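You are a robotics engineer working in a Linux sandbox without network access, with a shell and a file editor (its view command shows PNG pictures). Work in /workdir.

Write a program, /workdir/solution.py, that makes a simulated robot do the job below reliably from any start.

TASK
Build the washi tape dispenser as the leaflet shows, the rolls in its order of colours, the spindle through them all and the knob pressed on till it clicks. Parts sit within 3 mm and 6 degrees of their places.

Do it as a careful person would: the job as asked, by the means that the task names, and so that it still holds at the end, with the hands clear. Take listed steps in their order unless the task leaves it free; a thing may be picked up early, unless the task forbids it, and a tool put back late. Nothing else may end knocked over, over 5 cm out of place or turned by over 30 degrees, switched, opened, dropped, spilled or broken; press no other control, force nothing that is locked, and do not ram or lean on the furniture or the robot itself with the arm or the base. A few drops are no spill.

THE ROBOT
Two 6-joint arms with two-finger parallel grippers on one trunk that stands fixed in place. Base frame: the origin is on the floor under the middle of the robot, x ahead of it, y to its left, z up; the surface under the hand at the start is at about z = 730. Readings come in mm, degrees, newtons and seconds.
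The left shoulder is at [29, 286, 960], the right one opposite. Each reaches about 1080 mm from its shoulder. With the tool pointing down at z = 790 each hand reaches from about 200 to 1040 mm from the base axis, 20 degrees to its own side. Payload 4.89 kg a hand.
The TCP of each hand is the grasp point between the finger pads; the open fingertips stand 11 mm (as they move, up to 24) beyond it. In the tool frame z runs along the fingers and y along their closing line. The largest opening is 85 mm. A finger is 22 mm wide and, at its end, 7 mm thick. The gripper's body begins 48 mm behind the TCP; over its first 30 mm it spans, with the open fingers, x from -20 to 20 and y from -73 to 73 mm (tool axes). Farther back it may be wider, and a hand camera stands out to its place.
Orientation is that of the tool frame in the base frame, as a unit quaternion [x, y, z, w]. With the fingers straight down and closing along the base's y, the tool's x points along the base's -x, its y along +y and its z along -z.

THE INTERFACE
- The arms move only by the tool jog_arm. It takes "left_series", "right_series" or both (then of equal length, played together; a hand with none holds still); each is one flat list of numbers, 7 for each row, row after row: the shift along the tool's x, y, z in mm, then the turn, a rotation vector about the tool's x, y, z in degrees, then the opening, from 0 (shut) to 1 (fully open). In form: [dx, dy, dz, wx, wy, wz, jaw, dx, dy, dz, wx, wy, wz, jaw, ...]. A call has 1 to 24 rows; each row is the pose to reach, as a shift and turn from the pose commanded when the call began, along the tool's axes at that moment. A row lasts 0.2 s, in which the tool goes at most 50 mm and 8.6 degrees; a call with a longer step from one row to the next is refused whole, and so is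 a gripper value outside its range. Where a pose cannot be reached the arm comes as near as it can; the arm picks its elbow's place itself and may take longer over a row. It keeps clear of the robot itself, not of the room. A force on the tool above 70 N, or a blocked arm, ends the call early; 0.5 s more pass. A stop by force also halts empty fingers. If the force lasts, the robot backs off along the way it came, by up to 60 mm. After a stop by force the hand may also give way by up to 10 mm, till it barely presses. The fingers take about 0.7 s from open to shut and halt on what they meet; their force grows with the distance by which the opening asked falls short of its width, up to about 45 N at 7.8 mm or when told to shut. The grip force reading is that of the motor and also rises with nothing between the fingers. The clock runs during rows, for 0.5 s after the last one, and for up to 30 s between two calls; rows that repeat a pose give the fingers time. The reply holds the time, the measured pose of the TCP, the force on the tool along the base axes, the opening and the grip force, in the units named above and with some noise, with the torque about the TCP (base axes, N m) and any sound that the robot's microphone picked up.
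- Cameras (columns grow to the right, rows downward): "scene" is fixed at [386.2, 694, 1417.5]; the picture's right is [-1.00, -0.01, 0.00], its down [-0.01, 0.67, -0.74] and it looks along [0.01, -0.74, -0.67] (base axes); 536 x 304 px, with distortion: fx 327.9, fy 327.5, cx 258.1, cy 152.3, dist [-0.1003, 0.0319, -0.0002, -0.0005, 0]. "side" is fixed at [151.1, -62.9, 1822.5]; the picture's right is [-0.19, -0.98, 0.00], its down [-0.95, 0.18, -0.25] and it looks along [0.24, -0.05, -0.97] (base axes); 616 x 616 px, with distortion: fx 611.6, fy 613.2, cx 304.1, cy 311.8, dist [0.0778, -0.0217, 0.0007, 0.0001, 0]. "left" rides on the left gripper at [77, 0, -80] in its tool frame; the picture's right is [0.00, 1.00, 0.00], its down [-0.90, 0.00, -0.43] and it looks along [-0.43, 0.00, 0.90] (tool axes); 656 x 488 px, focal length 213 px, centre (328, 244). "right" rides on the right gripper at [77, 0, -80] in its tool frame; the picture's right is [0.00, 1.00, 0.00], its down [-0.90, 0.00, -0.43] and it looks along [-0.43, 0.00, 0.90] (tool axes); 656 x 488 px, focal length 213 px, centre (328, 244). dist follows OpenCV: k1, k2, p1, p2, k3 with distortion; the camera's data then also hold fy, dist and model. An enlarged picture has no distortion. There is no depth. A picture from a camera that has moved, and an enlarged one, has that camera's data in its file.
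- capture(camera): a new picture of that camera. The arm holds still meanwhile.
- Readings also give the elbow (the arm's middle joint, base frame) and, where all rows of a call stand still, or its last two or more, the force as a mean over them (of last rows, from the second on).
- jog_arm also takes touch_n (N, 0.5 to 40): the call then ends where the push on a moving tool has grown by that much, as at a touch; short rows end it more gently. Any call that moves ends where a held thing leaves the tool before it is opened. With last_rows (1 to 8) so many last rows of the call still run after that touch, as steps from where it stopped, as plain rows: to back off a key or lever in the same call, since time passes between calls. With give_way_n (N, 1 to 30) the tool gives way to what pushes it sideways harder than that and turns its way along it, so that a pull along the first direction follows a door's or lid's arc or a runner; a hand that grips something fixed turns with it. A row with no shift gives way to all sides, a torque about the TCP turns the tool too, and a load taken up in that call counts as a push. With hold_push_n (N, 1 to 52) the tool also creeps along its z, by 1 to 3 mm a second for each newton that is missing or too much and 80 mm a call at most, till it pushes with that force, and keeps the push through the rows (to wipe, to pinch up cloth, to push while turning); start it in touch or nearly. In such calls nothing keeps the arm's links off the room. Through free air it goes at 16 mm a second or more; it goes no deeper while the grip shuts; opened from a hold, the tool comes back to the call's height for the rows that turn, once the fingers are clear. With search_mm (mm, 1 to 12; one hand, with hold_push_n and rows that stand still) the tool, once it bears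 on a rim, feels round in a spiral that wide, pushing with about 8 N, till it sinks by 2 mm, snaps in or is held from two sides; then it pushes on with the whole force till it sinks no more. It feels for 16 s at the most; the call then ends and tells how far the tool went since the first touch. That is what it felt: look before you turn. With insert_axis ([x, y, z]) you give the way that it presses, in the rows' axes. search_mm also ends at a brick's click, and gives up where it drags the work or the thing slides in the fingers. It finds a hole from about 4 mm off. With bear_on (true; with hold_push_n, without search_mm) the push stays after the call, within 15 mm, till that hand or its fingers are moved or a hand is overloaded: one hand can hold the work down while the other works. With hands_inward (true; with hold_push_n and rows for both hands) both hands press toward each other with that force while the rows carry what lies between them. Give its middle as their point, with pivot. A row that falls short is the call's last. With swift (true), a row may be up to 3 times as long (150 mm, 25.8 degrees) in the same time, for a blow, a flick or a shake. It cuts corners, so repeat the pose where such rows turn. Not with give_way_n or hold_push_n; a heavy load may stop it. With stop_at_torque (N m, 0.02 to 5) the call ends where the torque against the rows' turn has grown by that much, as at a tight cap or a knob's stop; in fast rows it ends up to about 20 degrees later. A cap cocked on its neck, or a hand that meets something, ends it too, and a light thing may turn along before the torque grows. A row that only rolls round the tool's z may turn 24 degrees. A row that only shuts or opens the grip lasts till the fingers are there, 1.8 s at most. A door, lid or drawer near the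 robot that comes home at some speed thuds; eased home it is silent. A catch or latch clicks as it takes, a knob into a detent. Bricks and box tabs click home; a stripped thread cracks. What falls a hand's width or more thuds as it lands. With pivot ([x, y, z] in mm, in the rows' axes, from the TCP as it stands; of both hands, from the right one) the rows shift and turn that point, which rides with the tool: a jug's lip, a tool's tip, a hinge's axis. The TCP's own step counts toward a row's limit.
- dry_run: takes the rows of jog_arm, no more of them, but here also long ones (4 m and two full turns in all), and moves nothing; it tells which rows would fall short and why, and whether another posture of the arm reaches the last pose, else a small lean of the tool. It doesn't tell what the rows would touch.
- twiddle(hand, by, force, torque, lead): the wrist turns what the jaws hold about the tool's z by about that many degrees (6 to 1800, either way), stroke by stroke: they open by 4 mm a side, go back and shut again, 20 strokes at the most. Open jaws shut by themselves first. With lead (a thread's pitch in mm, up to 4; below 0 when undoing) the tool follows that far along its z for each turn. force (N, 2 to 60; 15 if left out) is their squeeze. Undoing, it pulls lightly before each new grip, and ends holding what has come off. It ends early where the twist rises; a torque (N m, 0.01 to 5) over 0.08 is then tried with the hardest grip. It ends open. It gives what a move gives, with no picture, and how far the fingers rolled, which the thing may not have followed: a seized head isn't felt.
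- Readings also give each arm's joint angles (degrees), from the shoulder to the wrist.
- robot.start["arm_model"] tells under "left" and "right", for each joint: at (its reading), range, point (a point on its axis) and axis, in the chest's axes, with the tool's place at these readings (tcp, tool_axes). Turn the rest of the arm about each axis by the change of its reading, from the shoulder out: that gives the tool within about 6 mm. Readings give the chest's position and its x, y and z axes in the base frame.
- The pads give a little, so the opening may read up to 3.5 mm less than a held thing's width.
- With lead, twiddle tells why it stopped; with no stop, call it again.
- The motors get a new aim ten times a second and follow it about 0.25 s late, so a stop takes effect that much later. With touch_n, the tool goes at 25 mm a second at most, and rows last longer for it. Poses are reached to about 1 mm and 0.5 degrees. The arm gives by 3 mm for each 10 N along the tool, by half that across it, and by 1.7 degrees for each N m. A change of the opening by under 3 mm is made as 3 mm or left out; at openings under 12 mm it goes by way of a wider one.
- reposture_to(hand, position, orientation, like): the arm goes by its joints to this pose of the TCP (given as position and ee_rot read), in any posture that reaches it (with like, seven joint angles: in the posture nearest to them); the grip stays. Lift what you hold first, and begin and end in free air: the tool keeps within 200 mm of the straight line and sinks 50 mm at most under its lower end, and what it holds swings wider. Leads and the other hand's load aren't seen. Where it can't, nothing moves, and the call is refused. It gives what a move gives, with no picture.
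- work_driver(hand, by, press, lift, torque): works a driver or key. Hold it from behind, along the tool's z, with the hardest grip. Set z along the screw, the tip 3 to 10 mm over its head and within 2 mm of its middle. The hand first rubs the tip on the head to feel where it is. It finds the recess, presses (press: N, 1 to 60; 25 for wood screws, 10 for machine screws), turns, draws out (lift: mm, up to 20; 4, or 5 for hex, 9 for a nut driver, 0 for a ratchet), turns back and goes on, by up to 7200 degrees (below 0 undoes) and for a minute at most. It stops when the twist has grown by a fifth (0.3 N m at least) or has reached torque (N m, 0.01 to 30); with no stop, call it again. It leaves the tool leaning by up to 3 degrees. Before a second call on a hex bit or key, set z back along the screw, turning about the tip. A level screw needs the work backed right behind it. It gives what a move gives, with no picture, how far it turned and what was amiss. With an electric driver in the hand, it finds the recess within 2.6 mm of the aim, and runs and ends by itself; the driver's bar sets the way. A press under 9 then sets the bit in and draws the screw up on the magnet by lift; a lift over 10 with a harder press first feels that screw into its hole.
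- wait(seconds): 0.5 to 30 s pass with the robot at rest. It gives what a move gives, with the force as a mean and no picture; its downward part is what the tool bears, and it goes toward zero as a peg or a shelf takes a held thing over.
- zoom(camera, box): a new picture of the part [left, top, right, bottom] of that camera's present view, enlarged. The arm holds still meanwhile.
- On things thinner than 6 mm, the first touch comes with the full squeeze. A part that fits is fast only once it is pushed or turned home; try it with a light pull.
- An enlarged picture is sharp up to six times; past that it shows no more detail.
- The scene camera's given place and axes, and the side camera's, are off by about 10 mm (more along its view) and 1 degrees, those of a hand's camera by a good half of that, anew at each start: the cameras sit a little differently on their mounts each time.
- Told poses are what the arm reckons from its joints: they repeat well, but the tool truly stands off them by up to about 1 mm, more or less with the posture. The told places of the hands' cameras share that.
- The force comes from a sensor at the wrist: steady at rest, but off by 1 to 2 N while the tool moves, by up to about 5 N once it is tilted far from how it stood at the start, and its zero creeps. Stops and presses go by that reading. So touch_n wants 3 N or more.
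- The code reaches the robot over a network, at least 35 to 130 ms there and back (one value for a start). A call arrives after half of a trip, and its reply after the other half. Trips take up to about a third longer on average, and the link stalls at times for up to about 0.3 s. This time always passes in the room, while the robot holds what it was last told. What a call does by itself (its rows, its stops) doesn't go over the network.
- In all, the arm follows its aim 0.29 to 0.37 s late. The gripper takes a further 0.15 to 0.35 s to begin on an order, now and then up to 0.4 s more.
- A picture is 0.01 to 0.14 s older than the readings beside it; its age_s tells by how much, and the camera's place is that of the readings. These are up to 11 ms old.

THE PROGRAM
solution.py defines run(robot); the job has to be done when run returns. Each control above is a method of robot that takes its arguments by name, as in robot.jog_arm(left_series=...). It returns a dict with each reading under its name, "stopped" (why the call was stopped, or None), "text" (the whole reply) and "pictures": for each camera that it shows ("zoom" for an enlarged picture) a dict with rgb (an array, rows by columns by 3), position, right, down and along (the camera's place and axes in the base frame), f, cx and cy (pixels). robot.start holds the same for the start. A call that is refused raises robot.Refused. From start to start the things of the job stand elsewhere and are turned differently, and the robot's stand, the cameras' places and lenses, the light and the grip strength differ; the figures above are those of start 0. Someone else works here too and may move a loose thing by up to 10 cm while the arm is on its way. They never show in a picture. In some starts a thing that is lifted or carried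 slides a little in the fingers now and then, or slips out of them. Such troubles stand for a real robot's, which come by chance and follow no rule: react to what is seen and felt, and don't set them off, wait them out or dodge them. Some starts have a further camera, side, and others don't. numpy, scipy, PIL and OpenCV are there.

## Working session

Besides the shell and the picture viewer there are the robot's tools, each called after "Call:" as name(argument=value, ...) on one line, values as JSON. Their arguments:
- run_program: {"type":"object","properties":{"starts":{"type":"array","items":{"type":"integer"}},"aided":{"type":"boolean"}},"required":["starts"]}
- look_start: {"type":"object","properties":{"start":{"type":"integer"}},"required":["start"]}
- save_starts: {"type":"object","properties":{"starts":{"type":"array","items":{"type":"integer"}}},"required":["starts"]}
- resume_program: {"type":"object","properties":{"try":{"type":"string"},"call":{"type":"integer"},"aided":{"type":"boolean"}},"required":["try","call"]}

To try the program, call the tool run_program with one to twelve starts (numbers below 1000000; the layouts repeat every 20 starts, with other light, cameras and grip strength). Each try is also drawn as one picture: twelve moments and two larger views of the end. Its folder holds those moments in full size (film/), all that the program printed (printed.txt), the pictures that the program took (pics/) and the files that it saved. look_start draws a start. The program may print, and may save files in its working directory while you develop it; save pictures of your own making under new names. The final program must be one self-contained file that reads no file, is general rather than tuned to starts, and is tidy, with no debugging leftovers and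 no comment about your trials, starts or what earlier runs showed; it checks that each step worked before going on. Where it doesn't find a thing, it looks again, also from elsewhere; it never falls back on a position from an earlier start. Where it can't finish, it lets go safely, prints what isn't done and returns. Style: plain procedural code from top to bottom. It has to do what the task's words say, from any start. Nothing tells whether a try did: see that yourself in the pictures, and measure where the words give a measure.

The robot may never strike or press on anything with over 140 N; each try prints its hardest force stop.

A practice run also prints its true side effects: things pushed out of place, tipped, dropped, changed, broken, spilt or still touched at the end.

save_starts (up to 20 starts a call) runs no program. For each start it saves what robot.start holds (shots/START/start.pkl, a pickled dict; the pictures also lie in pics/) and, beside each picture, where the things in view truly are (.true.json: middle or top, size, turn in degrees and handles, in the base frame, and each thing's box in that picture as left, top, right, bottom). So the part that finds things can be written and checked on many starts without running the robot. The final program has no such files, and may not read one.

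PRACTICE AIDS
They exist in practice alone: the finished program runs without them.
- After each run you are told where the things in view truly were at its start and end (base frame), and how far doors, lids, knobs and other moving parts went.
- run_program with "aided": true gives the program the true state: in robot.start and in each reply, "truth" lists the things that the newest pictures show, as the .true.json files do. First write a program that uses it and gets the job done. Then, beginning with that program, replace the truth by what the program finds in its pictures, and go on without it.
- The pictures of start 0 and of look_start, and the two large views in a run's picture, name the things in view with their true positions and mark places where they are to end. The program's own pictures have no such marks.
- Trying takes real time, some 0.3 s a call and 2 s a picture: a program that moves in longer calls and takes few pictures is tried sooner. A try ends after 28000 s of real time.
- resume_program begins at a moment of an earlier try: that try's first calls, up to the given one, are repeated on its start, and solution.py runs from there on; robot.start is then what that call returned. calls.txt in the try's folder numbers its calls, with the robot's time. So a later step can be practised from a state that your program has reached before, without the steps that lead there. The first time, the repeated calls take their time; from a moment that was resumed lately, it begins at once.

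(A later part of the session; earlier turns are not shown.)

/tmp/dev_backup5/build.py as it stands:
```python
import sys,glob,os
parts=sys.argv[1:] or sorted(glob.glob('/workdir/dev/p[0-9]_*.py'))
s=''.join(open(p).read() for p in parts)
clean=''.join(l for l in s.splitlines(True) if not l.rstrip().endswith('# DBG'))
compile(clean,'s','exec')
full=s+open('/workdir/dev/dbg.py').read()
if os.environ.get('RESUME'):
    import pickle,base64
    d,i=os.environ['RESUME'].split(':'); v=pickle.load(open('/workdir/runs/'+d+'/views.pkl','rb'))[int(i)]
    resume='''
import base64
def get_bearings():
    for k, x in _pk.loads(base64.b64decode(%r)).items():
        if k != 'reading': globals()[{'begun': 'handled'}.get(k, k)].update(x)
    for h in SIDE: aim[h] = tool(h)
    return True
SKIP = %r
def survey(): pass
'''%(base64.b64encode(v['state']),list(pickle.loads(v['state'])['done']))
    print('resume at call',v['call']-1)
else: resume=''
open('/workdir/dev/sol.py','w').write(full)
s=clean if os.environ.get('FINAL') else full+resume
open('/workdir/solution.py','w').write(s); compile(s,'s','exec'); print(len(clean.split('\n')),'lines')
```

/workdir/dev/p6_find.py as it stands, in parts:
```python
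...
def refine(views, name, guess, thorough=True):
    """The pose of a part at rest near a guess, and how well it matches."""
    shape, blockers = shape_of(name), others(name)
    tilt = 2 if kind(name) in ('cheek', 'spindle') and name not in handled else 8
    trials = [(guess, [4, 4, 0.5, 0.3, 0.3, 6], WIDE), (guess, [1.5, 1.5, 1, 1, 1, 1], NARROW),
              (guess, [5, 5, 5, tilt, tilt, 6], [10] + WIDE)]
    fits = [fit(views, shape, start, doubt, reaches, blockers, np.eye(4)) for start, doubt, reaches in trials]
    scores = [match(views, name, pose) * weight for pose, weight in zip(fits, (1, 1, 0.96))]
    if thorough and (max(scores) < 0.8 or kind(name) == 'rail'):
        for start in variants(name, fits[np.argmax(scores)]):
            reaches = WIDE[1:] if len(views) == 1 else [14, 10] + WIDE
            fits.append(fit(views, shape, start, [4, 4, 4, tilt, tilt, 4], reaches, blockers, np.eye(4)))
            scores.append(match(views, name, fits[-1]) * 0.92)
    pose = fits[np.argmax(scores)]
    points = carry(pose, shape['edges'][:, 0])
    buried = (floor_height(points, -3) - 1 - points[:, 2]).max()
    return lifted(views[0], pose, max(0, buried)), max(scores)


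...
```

```bash
cd /workdir; sed -n 85,100p dev/p6_find.py; sed -i 's/    trials = \[(guess/    starts = [(guess/; s/reaches in trials\]/reaches in starts]/' dev/p6_find.py; sed -n 85,100p dev/p6_find.py; FINAL=1 python3 dev/build.py; python3 -m py_compile solution.py; wc -l solution.py; grep -n -i "open(\|pickle\|truth\|debug\|trial\|print(" solution.py; cp solution.py dev/final_032.py
```

```text
    return shift(*sight * height / sight[2]) @ pose


def refine(views, name, guess, thorough=True):
    """The pose of a part at rest near a guess, and how well it matches."""
    shape, blockers = shape_of(name), others(name)
    tilt = 2 if kind(name) in ('cheek', 'spindle') and name not in handled else 8
    trials = [(guess, [4, 4, 0.5, 0.3, 0.3, 6], WIDE), (guess, [1.5, 1.5, 1, 1, 1, 1], NARROW),
              (guess, [5, 5, 5, tilt, tilt, 6], [10] + WIDE)]
    fits = [fit(views, shape, start, doubt, reaches, blockers, np.eye(4)) for start, doubt, reaches in trials]
    scores = [match(views, name, pose) * weight for pose, weight in zip(fits, (1, 1, 0.96))]
    if thorough and (max(scores) < 0.8 or kind(name) == 'rail'):
        for start in variants(name, fits[np.argmax(scores)]):
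            reaches = WIDE[1:] if len(views) == 1 else [14, 10] + WIDE
            fits.append(fit(views, shape, start, [4, 4, 4, tilt, tilt, 4], reaches, blockers, np.eye(4)))
            scores.append(match(views, name, fits[-1]) * 0.92)
    return shift(*sight * height / sight[2]) @ pose


def refine(views, name, guess, thorough=True):
    """The pose of a part at rest near a guess, and how well it matches."""
    shape, blockers = shape_of(name), others(name)
    tilt = 2 if kind(name) in ('cheek', 'spindle') and name not in handled else 8
    starts = [(guess, [4, 4, 0.5, 0.3, 0.3, 6], WIDE), (guess, [1.5, 1.5, 1, 1, 1, 1], NARROW),
              (guess, [5, 5, 5, tilt, tilt, 6], [10] + WIDE)]
    fits = [fit(views, shape, start, doubt, reaches, blockers, np.eye(4)) for start, doubt, reaches in starts]
    scores = [match(views, name, pose) * weight for pose, weight in zip(fits, (1, 1, 0.96))]
    if thorough and (max(scores) < 0.8 or kind(name) == 'rail'):
        for start in variants(name, fits[np.argmax(scores)]):
            reaches = WIDE[1:] if len(views) == 1 else [14, 10] + WIDE
            fits.append(fit(views, shape, start, [4, 4, 4, tilt, tilt, 4], reaches, blockers, np.eye(4)))
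            scores.append(match(views, name, fits[-1]) * 0.92)
1764 lines
1763 solution.py
1717:        print('%.0f s: %s' % (reading['time'], trouble))
1763:    print('Not done: ' + ', '.join(left_to_do) if left_to_do else 'The dispenser is built.')
```

Call:
run_program(starts=[80,81,82,83,84,85,86,87,88,89,93,97])

```text
start 80: the program ran to its end; ended at 833 s after 534 calls; force stops 0; side effects: none; picture: runs/032_start80/film.png
truly, at the start (base frame, mm): white cheek middle [370.0, 100.0, 766.0], turned 0.0 degrees; white cheek middle [290.0, 100.0, 766.0], turned 0.0 degrees; pink washi roll middle [222.0, -333.0, 745.0], turned 62.0 degrees; orange washi roll middle [330.0, -347.0, 745.0], turned -132.0 degrees; yellow washi roll middle [267.0, -491.0, 745.0], turned 124.0 degrees; green washi roll middle [408.0, -489.0, 745.0], turned 144.0 degrees; teal washi roll middle [522.0, -363.0, 745.0], turned -1.0 degrees; blue washi roll middle [398.0, -284.0, 745.0], turned 2.0 degrees; purple washi roll middle [238.0, -405.0, 745.0], turned 24.0 degrees; wooden spindle middle [495.0, -116.0, 756.0], turned -81.0 degrees; gold front bar middle [250.0, 258.0, 744.0], turned -117.0 degrees; wooden back rail middle [505.0, 125.0, 751.0], turned -90.0 degrees; red end knob middle [368.0, 275.0, 746.0], turned 122.0 degrees; dispenser leaflet middle [714.0, -77.0, 863.0], turned -75.0 degrees; blue ribbon reel middle [595.0, -615.0, 739.0], turned -90.0 degrees; red ribbon reel middle [500.0, -620.0, 739.0], turned -90.0 degrees
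truly, at the end (base frame, mm): white cheek middle [365.0, -196.0, 774.0], turned 90.0 degrees; white cheek middle [365.0, -44.0, 774.0], turned 90.0 degrees; pink washi roll middle [365.0, -62.0, 779.0], turned 0.0 degrees; orange washi roll middle [365.0, -81.0, 779.0], turned 180.0 degrees; yellow washi roll middle [365.0, -100.0, 779.0], turned 180.0 degrees; green washi roll middle [365.0, -120.0, 779.0], turned 180.0 degrees; teal washi roll middle [365.0, -139.0, 779.0], turned 0.0 degrees; blue washi roll middle [365.0, -158.0, 779.0], turned 0.0 degrees; purple washi roll middle [365.0, -178.0, 779.0], turned 0.0 degrees; wooden spindle middle [365.0, -123.0, 779.0], turned 0.0 degrees; gold front bar middle [332.0, -119.0, 792.0], turned 90.0 degrees; wooden back rail middle [398.0, -120.0, 792.0], turned 90.0 degrees; red end knob middle [365.0, -31.0, 779.0], turned 0.0 degrees; shut purple tin middle [500.0, 380.0, 740.0], turned -78.0 degrees; red ribbon reel middle [500.0, -620.0, 739.0], turned -90.0 degrees; shut orange tin middle [558.0, 442.0, 740.0], turned -110.0 degrees
The dispenser is built.

start 81: the program ran to its end; ended at 749 s after 497 calls; force stops 0; side effects: none; picture: runs/032_start81/film.png
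truly, at the start (base frame, mm): white cheek middle [820.0, 250.0, 766.0], turned 0.0 degrees; white cheek middle [740.0, 250.0, 766.0], turned 0.0 degrees; pink washi roll middle [710.0, 56.0, 745.0], turned 5.0 degrees; orange washi roll middle [666.0, -325.0, 743.0], turned 116.0 degrees; yellow washi roll middle [870.0, -363.0, 745.0], turned 102.0 degrees; green washi roll middle [726.0, -19.0, 745.0], turned 15.0 degrees; teal washi roll middle [763.0, -121.0, 745.0], turned 131.0 degrees; blue washi roll middle [668.0, -134.0, 744.0], turned -9.0 degrees; purple washi roll middle [893.0, -288.0, 745.0], turned -7.0 degrees; wooden spindle middle [945.0, 34.0, 756.0], turned -86.0 degrees; gold front bar middle [938.0, 229.0, 751.0], turned 125.0 degrees; wooden back rail middle [773.0, 417.0, 744.0], turned -98.0 degrees; red end knob middle [681.0, 126.0, 746.0], turned 161.0 degrees
truly, at the end (base frame, mm): white cheek middle [815.0, -46.0, 774.0], turned 90.0 degrees; white cheek middle [815.0, 106.0, 774.0], turned 90.0 degrees; pink washi roll middle [816.0, 88.0, 779.0], turned 0.0 degrees; orange washi roll middle [816.0, 69.0, 779.0], turned 180.0 degrees; yellow washi roll middle [816.0, 50.0, 779.0], turned 180.0 degrees; green washi roll middle [816.0, 30.0, 779.0], turned 0.0 degrees; teal washi roll middle [816.0, 11.0, 779.0], turned 180.0 degrees; blue washi roll middle [816.0, -8.0, 779.0], turned 0.0 degrees; purple washi roll middle [816.0, -28.0, 779.0], turned 0.0 degrees; wooden spindle middle [816.0, 26.0, 779.0], turned 0.0 degrees; gold front bar middle [782.0, 32.0, 792.0], turned 90.0 degrees; wooden back rail middle [848.0, 30.0, 792.0], turned -90.0 degrees; red end knob middle [816.0, 118.0, 779.0], turned 180.0 degrees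; shut purple tin middle [950.0, 530.0, 740.0], turned -78.0 degrees; red ribbon reel middle [950.0, -470.0, 739.0], turned -90.0 degrees; shut orange tin middle [1008.0, 592.0, 740.0], turned -110.0 degrees
The dispenser is built.

start 82: the program ran to its end; ended at 769 s after 499 calls; force stops 0; side effects: none; picture: runs/032_start82/film.png
truly, at the start (base frame, mm): white cheek middle [520.0, 250.0, 766.0], turned 0.0 degrees; white cheek middle [440.0, 250.0, 766.0], turned 0.0 degrees; pink washi roll middle [404.0, -18.0, 745.0], turned 49.0 degrees; orange washi roll middle [626.0, -362.0, 745.0], turned -39.0 degrees; yellow washi roll middle [541.0, -180.0, 745.0], turned -130.0 degrees; green washi roll middle [537.0, -115.0, 745.0], turned 2.0 degrees; teal washi roll middle [572.0, -286.0, 745.0], turned -99.0 degrees; blue washi roll middle [662.0, -104.0, 745.0], turned 2.0 degrees; purple washi roll middle [364.0, -160.0, 743.0], turned -151.0 degrees; wooden spindle middle [645.0, 34.0, 756.0], turned -88.0 degrees; gold front bar middle [544.0, 443.0, 739.0], turned 177.0 degrees; wooden back rail middle [669.0, 368.0, 748.0], turned -96.0 degrees; red end knob middle [395.0, 354.0, 746.0], turned 23.0 degrees; red ribbon reel middle [650.0, -470.0, 739.0], turned -90.0 degrees; dispenser base middle [515.0, 30.0, 752.0], turned -90.0 degrees; shut purple tin middle [650.0, 530.0, 740.0], turned -78.0 degrees
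truly, at the end (base frame, mm): white cheek middle [516.0, 107.0, 774.0], turned 90.0 degrees; white cheek middle [515.0, -46.0, 774.0], turned 90.0 degrees; pink washi roll middle [516.0, 89.0, 779.0], turned 0.0 degrees; orange washi roll middle [516.0, 69.0, 779.0], turned 0.0 degrees; yellow washi roll middle [516.0, 50.0, 779.0], turned 180.0 degrees; green washi roll middle [516.0, 30.0, 779.0], turned 0.0 degrees; teal washi roll middle [516.0, 11.0, 779.0], turned 180.0 degrees; blue washi roll middle [516.0, -8.0, 779.0], turned 0.0 degrees; purple washi roll middle [515.0, -27.0, 779.0], turned 180.0 degrees; wooden spindle middle [515.0, 27.0, 779.0], turned 180.0 degrees; gold front bar middle [482.0, 30.0, 792.0], turned 90.0 degrees; wooden back rail middle [548.0, 30.0, 792.0], turned -90.0 degrees; red end knob middle [516.0, 119.0, 779.0], turned 0.0 degrees; shut purple tin middle [650.0, 530.0, 740.0], turned -78.0 degrees; red ribbon reel middle [650.0, -470.0, 739.0], turned -90.0 degrees; shut orange tin middle [708.0, 592.0, 740.0], turned -110.0 degrees
730 s: the bar is no longer where it was
The dispenser is built.

start 83: the program ran to its end; ended at 783 s after 503 calls; force stops 0; side effects: none; picture: runs/032_start83/film.png
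truly, at the start (base frame, mm): white cheek middle [370.0, 50.0, 766.0], turned 0.0 degrees; white cheek middle [290.0, 50.0, 766.0], turned 0.0 degrees; pink washi roll middle [232.0, -513.0, 745.0], turned -144.0 degrees; orange washi roll middle [229.0, -31.0, 745.0], turned 47.0 degrees; yellow washi roll middle [522.0, -324.0, 745.0], turned 173.0 degrees; green washi roll middle [308.0, -358.0, 745.0], turned -166.0 degrees; teal washi roll middle [318.0, -581.0, 743.0], turned -13.0 degrees; blue washi roll middle [425.0, -496.0, 745.0], turned 99.0 degrees; purple washi roll middle [255.0, -228.0, 745.0], turned -125.0 degrees; wooden spindle middle [495.0, -166.0, 756.0], turned -87.0 degrees; gold front bar middle [343.0, 224.0, 744.0], turned -19.0 degrees; wooden back rail middle [517.0, 161.0, 744.0], turned 110.0 degrees; red end knob middle [241.0, -109.0, 746.0], turned 92.0 degrees; dispenser base middle [365.0, -170.0, 752.0], turned -90.0 degrees; green project board middle [385.0, -170.0, 738.0], turned -90.0 degrees; dispenser leaflet middle [712.0, -129.0, 863.0], turned -88.0 degrees
truly, at the end (base frame, mm): white cheek middle [365.0, -93.0, 774.0], turned 90.0 degrees; white cheek middle [365.0, -246.0, 774.0], turned 90.0 degrees; pink washi roll middle [365.0, -111.0, 779.0], turned -180.0 degrees; orange washi roll middle [365.0, -131.0, 779.0], turned 0.0 degrees; yellow washi roll middle [365.0, -150.0, 779.0], turned -180.0 degrees; green washi roll middle [365.0, -169.0, 779.0], turned -180.0 degrees; teal washi roll middle [365.0, -188.0, 779.0], turned 0.0 degrees; blue washi roll middle [365.0, -208.0, 779.0], turned -180.0 degrees; purple washi roll middle [365.0, -227.0, 779.0], turned -180.0 degrees; wooden spindle middle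 [365.0, -173.0, 779.0], turned 180.0 degrees; gold front bar middle [332.0, -170.0, 792.0], turned -90.0 degrees; wooden back rail middle [398.0, -170.0, 792.0], turned -90.0 degrees; red end knob middle [365.0, -81.0, 779.0], turned 180.0 degrees; shut purple tin middle [500.0, 330.0, 740.0], turned -78.0 degrees; red ribbon reel middle [500.0, -670.0, 739.0], turned -90.0 degrees; shut orange tin middle [558.0, 392.0, 740.0], turned -110.0 degrees
The dispenser is built.

start 84: the program ran to its end; ended at 880 s after 567 calls; force stops 1, the hardest at 154 N; side effects: none; picture: runs/032_start84/film.png
truly, at the start (base frame, mm): white cheek middle [470.0, 200.0, 766.0], turned 0.0 degrees; white cheek middle [390.0, 200.0, 766.0], turned 0.0 degrees; pink washi roll middle [351.0, -391.0, 745.0], turned 80.0 degrees; orange washi roll middle [483.0, -185.0, 745.0], turned 97.0 degrees; yellow washi roll middle [382.0, -214.0, 745.0], turned 41.0 degrees; green washi roll middle [611.0, -186.0, 745.0], turned -13.0 degrees; teal washi roll middle [315.0, 32.0, 743.0], turned -17.0 degrees; blue washi roll middle [574.0, -360.0, 745.0], turned -158.0 degrees; purple washi roll middle [314.0, -317.0, 743.0], turned -40.0 degrees; wooden spindle middle [595.0, -16.0, 756.0], turned -49.0 degrees; gold front bar middle [524.0, 219.0, 744.0], turned 95.0 degrees; wooden back rail middle [577.0, 347.0, 746.0], turned 93.0 degrees; red end knob middle [595.0, 149.0, 746.0], turned 174.0 degrees; shut purple tin middle [600.0, 480.0, 740.0], turned -78.0 degrees; shut green tin middle [707.0, 475.0, 740.0], turned -85.0 degrees; dispenser base middle [465.0, -20.0, 752.0], turned -90.0 degrees
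truly, at the end (base frame, mm): white cheek middle [464.0, 56.0, 774.0], turned 90.0 degrees; white cheek middle [464.0, -97.0, 774.0], turned 90.0 degrees; pink washi roll middle [464.0, 38.0, 779.0], turned 0.0 degrees; orange washi roll middle [464.0, 19.0, 779.0], turned 0.0 degrees; yellow washi roll middle [464.0, 0.0, 779.0], turned 0.0 degrees; green washi roll middle [464.0, -20.0, 779.0], turned 0.0 degrees; teal washi roll middle [464.0, -40.0, 779.0], turned 0.0 degrees; blue washi roll middle [464.0, -59.0, 779.0], turned -180.0 degrees; purple washi roll middle [464.0, -79.0, 779.0], turned 0.0 degrees; wooden spindle middle [465.0, -24.0, 779.0], turned 0.0 degrees; gold front bar middle [431.0, -20.0, 792.0], turned 90.0 degrees; wooden back rail middle [497.0, -20.0, 792.0], turned 90.0 degrees; red end knob middle [464.0, 68.0, 779.0], turned -180.0 degrees; shut purple tin middle [600.0, 480.0, 740.0], turned -78.0 degrees; red ribbon reel middle [600.0, -520.0, 739.0], turned -90.0 degrees; shut orange tin middle [658.0, 542.0, 740.0], turned -110.0 degrees
326 s: the orange does not go into its place
352 s: the yellow is no longer where it was
The dispenser is built.

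start 85: the program ran to its end; ended at 728 s after 505 calls; force stops 0; side effects: none; picture: runs/032_start85/film.png
truly, at the start (base frame, mm): white cheek middle [420.0, 250.0, 766.0], turned 0.0 degrees; white cheek middle [340.0, 250.0, 766.0], turned 0.0 degrees; pink washi roll middle [557.0, -110.0, 745.0], turned -179.0 degrees; orange washi roll middle [450.0, -223.0, 745.0], turned -78.0 degrees; yellow washi roll middle [281.0, -379.0, 743.0], turned 11.0 degrees; green washi roll middle [489.0, -326.0, 745.0], turned 109.0 degrees; teal washi roll middle [418.0, -111.0, 745.0], turned -72.0 degrees; blue washi roll middle [569.0, -312.0, 745.0], turned 178.0 degrees; purple washi roll middle [330.0, -277.0, 745.0], turned -8.0 degrees; wooden spindle middle [545.0, 34.0, 756.0], turned -86.0 degrees; gold front bar middle [522.0, 355.0, 744.0], turned 168.0 degrees; wooden back rail middle [359.0, 422.0, 744.0], turned -5.0 degrees; red end knob middle [311.0, 122.0, 746.0], turned 180.0 degrees; dispenser leaflet middle [753.0, 11.0, 863.0], turned -98.0 degrees; shut green tin middle [657.0, 525.0, 740.0], turned -85.0 degrees; shut purple tin middle [550.0, 530.0, 740.0], turned -78.0 degrees
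truly, at the end (base frame, mm): white cheek middle [415.0, 106.0, 774.0], turned 90.0 degrees; white cheek middle [415.0, -46.0, 774.0], turned 90.0 degrees; pink washi roll middle [415.0, 87.0, 779.0], turned -180.0 degrees; orange washi roll middle [415.0, 69.0, 779.0], turned 0.0 degrees; yellow washi roll middle [415.0, 49.0, 779.0], turned 0.0 degrees; green washi roll middle [415.0, 30.0, 779.0], turned -180.0 degrees; teal washi roll middle [415.0, 11.0, 779.0], turned -180.0 degrees; blue washi roll middle [415.0, -9.0, 779.0], turned -180.0 degrees; purple washi roll middle [415.0, -28.0, 779.0], turned 0.0 degrees; wooden spindle middle [415.0, 27.0, 779.0], turned -180.0 degrees; gold front bar middle [382.0, 30.0, 792.0], turned -90.0 degrees; wooden back rail middle [448.0, 30.0, 792.0], turned -90.0 degrees; red end knob middle [415.0, 119.0, 779.0], turned 180.0 degrees; shut purple tin middle [550.0, 530.0, 740.0], turned -78.0 degrees; red ribbon reel middle [550.0, -470.0, 739.0], turned -90.0 degrees; shut orange tin middle [608.0, 592.0, 740.0], turned -110.0 degrees
The dispenser is built.

start 86: the program ran to its end; ended at 750 s after 517 calls; force stops 0; side effects: none; picture: runs/032_start86/film.png
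truly, at the start (base frame, mm): white cheek middle [720.0, 250.0, 766.0], turned 0.0 degrees; white cheek middle [640.0, 250.0, 766.0], turned 0.0 degrees; pink washi roll middle [885.0, -282.0, 745.0], turned 0.0 degrees; orange washi roll middle [587.0, 125.0, 745.0], turned -170.0 degrees; yellow washi roll middle [799.0, -113.0, 745.0], turned -104.0 degrees; green washi roll middle [617.0, -65.0, 745.0], turned -174.0 degrees; teal washi roll middle [588.0, -375.0, 744.0], turned 152.0 degrees; blue washi roll middle [755.0, -339.0, 745.0], turned -32.0 degrees; purple washi roll middle [666.0, -352.0, 745.0], turned 101.0 degrees; wooden spindle middle [845.0, 34.0, 756.0], turned -85.0 degrees; gold front bar middle [805.0, 275.0, 751.0], turned -90.0 degrees; wooden back rail middle [770.0, 421.0, 744.0], turned 13.0 degrees; red end knob middle [600.0, 55.0, 746.0], turned -128.0 degrees; dispenser base middle [715.0, 30.0, 752.0], turned -90.0 degrees; green project board middle [735.0, 30.0, 738.0], turned -90.0 degrees
truly, at the end (base frame, mm): white cheek middle [715.0, 106.0, 774.0], turned 90.0 degrees; white cheek middle [715.0, -46.0, 774.0], turned 90.0 degrees; pink washi roll middle [715.0, 88.0, 779.0], turned -180.0 degrees; orange washi roll middle [715.0, 69.0, 779.0], turned -180.0 degrees; yellow washi roll middle [715.0, 50.0, 779.0], turned -180.0 degrees; green washi roll middle [715.0, 30.0, 779.0], turned -180.0 degrees; teal washi roll middle [715.0, 11.0, 779.0], turned 0.0 degrees; blue washi roll middle [715.0, -8.0, 779.0], turned 0.0 degrees; purple washi roll middle [715.0, -28.0, 779.0], turned -180.0 degrees; wooden spindle middle [715.0, 27.0, 779.0], turned 180.0 degrees; gold front bar middle [682.0, 31.0, 792.0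], turned -90.0 degrees; wooden back rail middle [748.0, 30.0, 792.0], turned 90.0 degrees; red end knob middle [715.0, 119.0, 779.0], turned 0.0 degrees; shut purple tin middle [850.0, 530.0, 740.0], turned -78.0 degrees; red ribbon reel middle [850.0, -470.0, 739.0], turned -90.0 degrees; shut orange tin middle [908.0, 592.0, 740.0], turned -110.0 degrees
318 s: the green is no longer where it was
The dispenser is built.

start 87: the program ran to its end; ended at 754 s after 505 calls; force stops 0; side effects: none; picture: runs/032_start87/film.png
truly, at the start (base frame, mm): white cheek middle [720.0, 250.0, 766.0], turned 0.0 degrees; white cheek middle [640.0, 250.0, 766.0], turned 0.0 degrees; pink washi roll middle [803.0, -170.0, 745.0], turned -112.0 degrees; orange washi roll middle [717.0, -351.0, 745.0], turned 3.0 degrees; yellow washi roll middle [573.0, -361.0, 743.0], turned -46.0 degrees; green washi roll middle [901.0, -236.0, 744.0], turned -71.0 degrees; teal washi roll middle [606.0, -280.0, 745.0], turned -111.0 degrees; blue washi roll middle [832.0, -320.0, 745.0], turned -168.0 degrees; purple washi roll middle [609.0, -181.0, 745.0], turned 88.0 degrees; wooden spindle middle [845.0, 34.0, 756.0], turned -82.0 degrees; gold front bar middle [603.0, 265.0, 744.0], turned -87.0 degrees; wooden back rail middle [888.0, 360.0, 746.0], turned 33.0 degrees; red end knob middle [588.0, 388.0, 746.0], turned -70.0 degrees; dispenser base middle [715.0, 30.0, 752.0], turned -90.0 degrees; green project board middle [735.0, 30.0, 738.0], turned -90.0 degrees; red ribbon reel middle [850.0, -470.0, 739.0], turned -90.0 degrees
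truly, at the end (base frame, mm): white cheek middle [715.0, 107.0, 774.0], turned 90.0 degrees; white cheek middle [715.0, -45.0, 774.0], turned 90.0 degrees; pink washi roll middle [715.0, 89.0, 779.0], turned -180.0 degrees; orange washi roll middle [715.0, 69.0, 779.0], turned 0.0 degrees; yellow washi roll middle [715.0, 50.0, 779.0], turned 0.0 degrees; green washi roll middle [715.0, 31.0, 779.0], turned -180.0 degrees; teal washi roll middle [715.0, 11.0, 779.0], turned -180.0 degrees; blue washi roll middle [715.0, -8.0, 779.0], turned -180.0 degrees; purple washi roll middle [715.0, -27.0, 779.0], turned 0.0 degrees; wooden spindle middle [715.0, 27.0, 779.0], turned -180.0 degrees; gold front bar middle [682.0, 31.0, 792.0], turned -90.0 degrees; wooden back rail middle [748.0, 30.0, 792.0], turned 90.0 degrees; red end knob middle [715.0, 119.0, 779.0], turned 0.0 degrees; shut purple tin middle [850.0, 530.0, 740.0], turned -78.0 degrees; red ribbon reel middle [850.0, -470.0, 739.0], turned -90.0 degrees; shut orange tin middle [908.0, 592.0, 740.0], turned -110.0 degrees
The dispenser is built.

start 88: the program ran to its end; ended at 793 s after 511 calls; force stops 0; side effects: none; picture: runs/032_start88/film.png
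truly, at the start (base frame, mm): white cheek middle [370.0, 50.0, 766.0], turned 0.0 degrees; white cheek middle [290.0, 50.0, 766.0], turned 0.0 degrees; pink washi roll middle [300.0, -306.0, 745.0], turned 98.0 degrees; orange washi roll middle [476.0, -546.0, 745.0], turned -131.0 degrees; yellow washi roll middle [314.0, -568.0, 745.0], turned -80.0 degrees; green washi roll middle [462.0, -372.0, 745.0], turned -179.0 degrees; teal washi roll middle [388.0, -512.0, 745.0], turned -146.0 degrees; blue washi roll middle [383.0, -359.0, 745.0], turned -114.0 degrees; purple washi roll middle [211.0, -425.0, 742.0], turned 18.0 degrees; wooden spindle middle [495.0, -166.0, 756.0], turned -88.0 degrees; gold front bar middle [455.0, 215.0, 744.0], turned 164.0 degrees; wooden back rail middle [505.0, 75.0, 751.0], turned -90.0 degrees; red end knob middle [334.0, 147.0, 746.0], turned 91.0 degrees; red ribbon reel middle [500.0, -670.0, 739.0], turned -90.0 degrees; dispenser base middle [365.0, -170.0, 752.0], turned -90.0 degrees; green project board middle [385.0, -170.0, 738.0], turned -90.0 degrees
truly, at the end (base frame, mm): white cheek middle [365.0, -94.0, 774.0], turned 90.0 degrees; white cheek middle [365.0, -246.0, 774.0], turned 90.0 degrees; pink washi roll middle [365.0, -111.0, 779.0], turned 0.0 degrees; orange washi roll middle [365.0, -132.0, 779.0], turned -180.0 degrees; yellow washi roll middle [365.0, -151.0, 779.0], turned 0.0 degrees; green washi roll middle [365.0, -170.0, 779.0], turned -180.0 degrees; teal washi roll middle [365.0, -189.0, 779.0], turned -180.0 degrees; blue washi roll middle [365.0, -208.0, 779.0], turned -180.0 degrees; purple washi roll middle [365.0, -228.0, 779.0], turned 0.0 degrees; wooden spindle middle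 [365.0, -174.0, 779.0], turned 180.0 degrees; gold front bar middle [332.0, -171.0, 792.0], turned 90.0 degrees; wooden back rail middle [398.0, -170.0, 792.0], turned 90.0 degrees; red end knob middle [365.0, -82.0, 779.0], turned 180.0 degrees; shut purple tin middle [500.0, 330.0, 740.0], turned -78.0 degrees; red ribbon reel middle [500.0, -670.0, 739.0], turned -90.0 degrees; shut orange tin middle [558.0, 392.0, 740.0], turned -110.0 degrees
The dispenser is built.

start 89: the program ran to its end; ended at 717 s after 496 calls; force stops 0; side effects: none; picture: runs/032_start89/film.png
truly, at the start (base frame, mm): white cheek middle [370.0, 200.0, 766.0], turned 0.0 degrees; white cheek middle [290.0, 200.0, 766.0], turned 0.0 degrees; pink washi roll middle [340.0, -266.0, 745.0], turned -122.0 degrees; orange washi roll middle [456.0, -181.0, 745.0], turned -78.0 degrees; yellow washi roll middle [231.0, -249.0, 745.0], turned 94.0 degrees; green washi roll middle [300.0, -381.0, 745.0], turned 161.0 degrees; teal washi roll middle [241.0, -142.0, 745.0], turned -60.0 degrees; blue washi roll middle [430.0, -258.0, 745.0], turned 68.0 degrees; purple washi roll middle [397.0, -368.0, 745.0], turned 113.0 degrees; wooden spindle middle [495.0, -16.0, 756.0], turned -84.0 degrees; gold front bar middle [287.0, 302.0, 744.0], turned 175.0 degrees; wooden back rail middle [505.0, 225.0, 751.0], turned -90.0 degrees; red end knob middle [274.0, 110.0, 746.0], turned -124.0 degrees; dispenser leaflet middle [678.0, -34.0, 863.0], turned -93.0 degrees; shut green tin middle [607.0, 475.0, 740.0], turned -85.0 degrees; blue ribbon reel middle [595.0, -515.0, 739.0], turned -90.0 degrees
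truly, at the end (base frame, mm): white cheek middle [365.0, -96.0, 774.0], turned 90.0 degrees; white cheek middle [365.0, 56.0, 774.0], turned 90.0 degrees; pink washi roll middle [365.0, 38.0, 779.0], turned -180.0 degrees; orange washi roll middle [365.0, 19.0, 779.0], turned -180.0 degrees; yellow washi roll middle [365.0, 0.0, 779.0], turned 0.0 degrees; green washi roll middle [365.0, -20.0, 779.0], turned -180.0 degrees; teal washi roll middle [365.0, -39.0, 779.0], turned -180.0 degrees; blue washi roll middle [365.0, -58.0, 779.0], turned 0.0 degrees; purple washi roll middle [365.0, -78.0, 779.0], turned -180.0 degrees; wooden spindle middle [365.0, -22.0, 779.0], turned 0.0 degrees; gold front bar middle [332.0, -21.0, 792.0], turned 90.0 degrees; wooden back rail middle [398.0, -21.0, 792.0], turned 90.0 degrees; red end knob middle [364.0, 70.0, 779.0], turned 0.0 degrees; shut purple tin middle [500.0, 480.0, 740.0], turned -78.0 degrees; red ribbon reel middle [500.0, -520.0, 739.0], turned -90.0 degrees; shut orange tin middle [558.0, 542.0, 740.0], turned -110.0 degrees
The dispenser is built.

start 93: the program ran to its end; ended at 756 s after 512 calls; force stops 0; side effects: none; picture: runs/032_start93/film.png
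truly, at the start (base frame, mm): white cheek middle [720.0, 150.0, 766.0], turned 0.0 degrees; white cheek middle [640.0, 150.0, 766.0], turned 0.0 degrees; pink washi roll middle [813.0, -360.0, 745.0], turned 78.0 degrees; orange washi roll middle [733.0, -358.0, 745.0], turned 115.0 degrees; yellow washi roll middle [623.0, -128.0, 745.0], turned 155.0 degrees; green washi roll middle [812.0, -453.0, 745.0], turned -151.0 degrees; teal washi roll middle [657.0, -244.0, 745.0], turned 63.0 degrees; blue washi roll middle [722.0, -426.0, 745.0], turned -1.0 degrees; purple washi roll middle [874.0, -374.0, 745.0], turned -93.0 degrees; wooden spindle middle [845.0, -66.0, 756.0], turned -84.0 degrees; gold front bar middle [805.0, 175.0, 751.0], turned -90.0 degrees; wooden back rail middle [873.0, 243.0, 750.0], turned 63.0 degrees; red end knob middle [635.0, 342.0, 743.0], turned 175.0 degrees; shut purple tin middle [850.0, 430.0, 740.0], turned -78.0 degrees; shut orange tin middle [908.0, 492.0, 740.0], turned -110.0 degrees; shut green tin middle [957.0, 425.0, 740.0], turned -85.0 degrees
truly, at the end (base frame, mm): white cheek middle [716.0, -147.0, 774.0], turned 90.0 degrees; white cheek middle [716.0, 6.0, 774.0], turned 90.0 degrees; pink washi roll middle [716.0, -12.0, 779.0], turned 0.0 degrees; orange washi roll middle [716.0, -32.0, 779.0], turned 180.0 degrees; yellow washi roll middle [715.0, -51.0, 779.0], turned 180.0 degrees; green washi roll middle [715.0, -70.0, 779.0], turned 180.0 degrees; teal washi roll middle [715.0, -90.0, 779.0], turned 0.0 degrees; blue washi roll middle [715.0, -109.0, 779.0], turned 0.0 degrees; purple washi roll middle [715.0, -129.0, 779.0], turned 180.0 degrees; wooden spindle middle [716.0, -74.0, 779.0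], turned 0.0 degrees; gold front bar middle [682.0, -70.0, 792.0], turned -90.0 degrees; wooden back rail middle [749.0, -69.0, 792.0], turned 90.0 degrees; red end knob middle [716.0, 18.0, 779.0], turned -180.0 degrees; shut purple tin middle [850.0, 430.0, 740.0], turned -78.0 degrees; red ribbon reel middle [850.0, -570.0, 739.0], turned -90.0 degrees; shut orange tin middle [908.0, 492.0, 740.0], turned -110.0 degrees
506 s: the purple is no longer where it was
The dispenser is built.

start 97: the program ran to its end; ended at 766 s after 503 calls; force stops 0; side effects: none; picture: runs/032_start97/film.png
truly, at the start (base frame, mm): white cheek middle [420.0, 150.0, 766.0], turned 0.0 degrees; white cheek middle [340.0, 150.0, 766.0], turned 0.0 degrees; pink washi roll middle [277.0, -308.0, 745.0], turned 160.0 degrees; orange washi roll middle [389.0, -286.0, 745.0], turned 148.0 degrees; yellow washi roll middle [408.0, -477.0, 744.0], turned 158.0 degrees; green washi roll middle [495.0, -434.0, 745.0], turned 130.0 degrees; teal washi roll middle [272.0, 15.0, 745.0], turned -49.0 degrees; blue washi roll middle [511.0, -230.0, 745.0], turned -7.0 degrees; purple washi roll middle [322.0, -153.0, 745.0], turned 126.0 degrees; wooden spindle middle [545.0, -66.0, 756.0], turned -86.0 degrees; gold front bar middle [517.0, 231.0, 751.0], turned 82.0 degrees; wooden back rail middle [568.0, 192.0, 749.0], turned 95.0 degrees; red end knob middle [370.0, 314.0, 746.0], turned -25.0 degrees; dispenser leaflet middle [763.0, -109.0, 863.0], turned -105.0 degrees; dispenser base middle [415.0, -70.0, 752.0], turned -90.0 degrees; green project board middle [435.0, -70.0, 738.0], turned -90.0 degrees
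truly, at the end (base frame, mm): white cheek middle [415.0, 6.0, 774.0], turned 90.0 degrees; white cheek middle [415.0, -146.0, 774.0], turned 90.0 degrees; pink washi roll middle [415.0, -12.0, 779.0], turned 180.0 degrees; orange washi roll middle [415.0, -31.0, 779.0], turned 180.0 degrees; yellow washi roll middle [415.0, -51.0, 779.0], turned 180.0 degrees; green washi roll middle [415.0, -70.0, 779.0], turned 180.0 degrees; teal washi roll middle [415.0, -89.0, 779.0], turned 0.0 degrees; blue washi roll middle [415.0, -108.0, 779.0], turned 0.0 degrees; purple washi roll middle [415.0, -128.0, 779.0], turned 180.0 degrees; wooden spindle middle [415.0, -74.0, 779.0], turned -180.0 degrees; gold front bar middle [382.0, -70.0, 792.0], turned 90.0 degrees; wooden back rail middle [448.0, -71.0, 792.0], turned -90.0 degrees; red end knob middle [415.0, 18.0, 779.0], turned 0.0 degrees; shut purple tin middle [550.0, 430.0, 740.0], turned -78.0 degrees; red ribbon reel middle [550.0, -570.0, 739.0], turned -90.0 degrees; shut orange tin middle [608.0, 492.0, 740.0], turned -110.0 degrees
The dispenser is built.
```

```bash
cd /workdir; ls runs/032_start84 runs/032_start84/film; cat runs/032_start84/printed.txt; grep -n -i "stop\|force" runs/032_start84/calls.txt | head -20; head -5 runs/032_start84/calls.txt | cut -c1-300
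```

```text
runs/032_start84:
calls.txt
film
film.png
pics
printed.txt
solution.py

runs/032_start84/film:
00_0s.png
01_29s.png
02_86s.png
03_114s.png
04_163s.png
05_202s.png
06_284s.png
07_355s.png
08_493s.png
09_608s.png
10_793s.png
11_880s.png
326 s: the orange does not go into its place
352 s: the yellow is no longer where it was
The dispenser is built.
1 1.4 s jog_arm
2 2.5 s jog_arm
3 4.3 s jog_arm
4 6.3 s jog_arm
5 6.4 s capture
```

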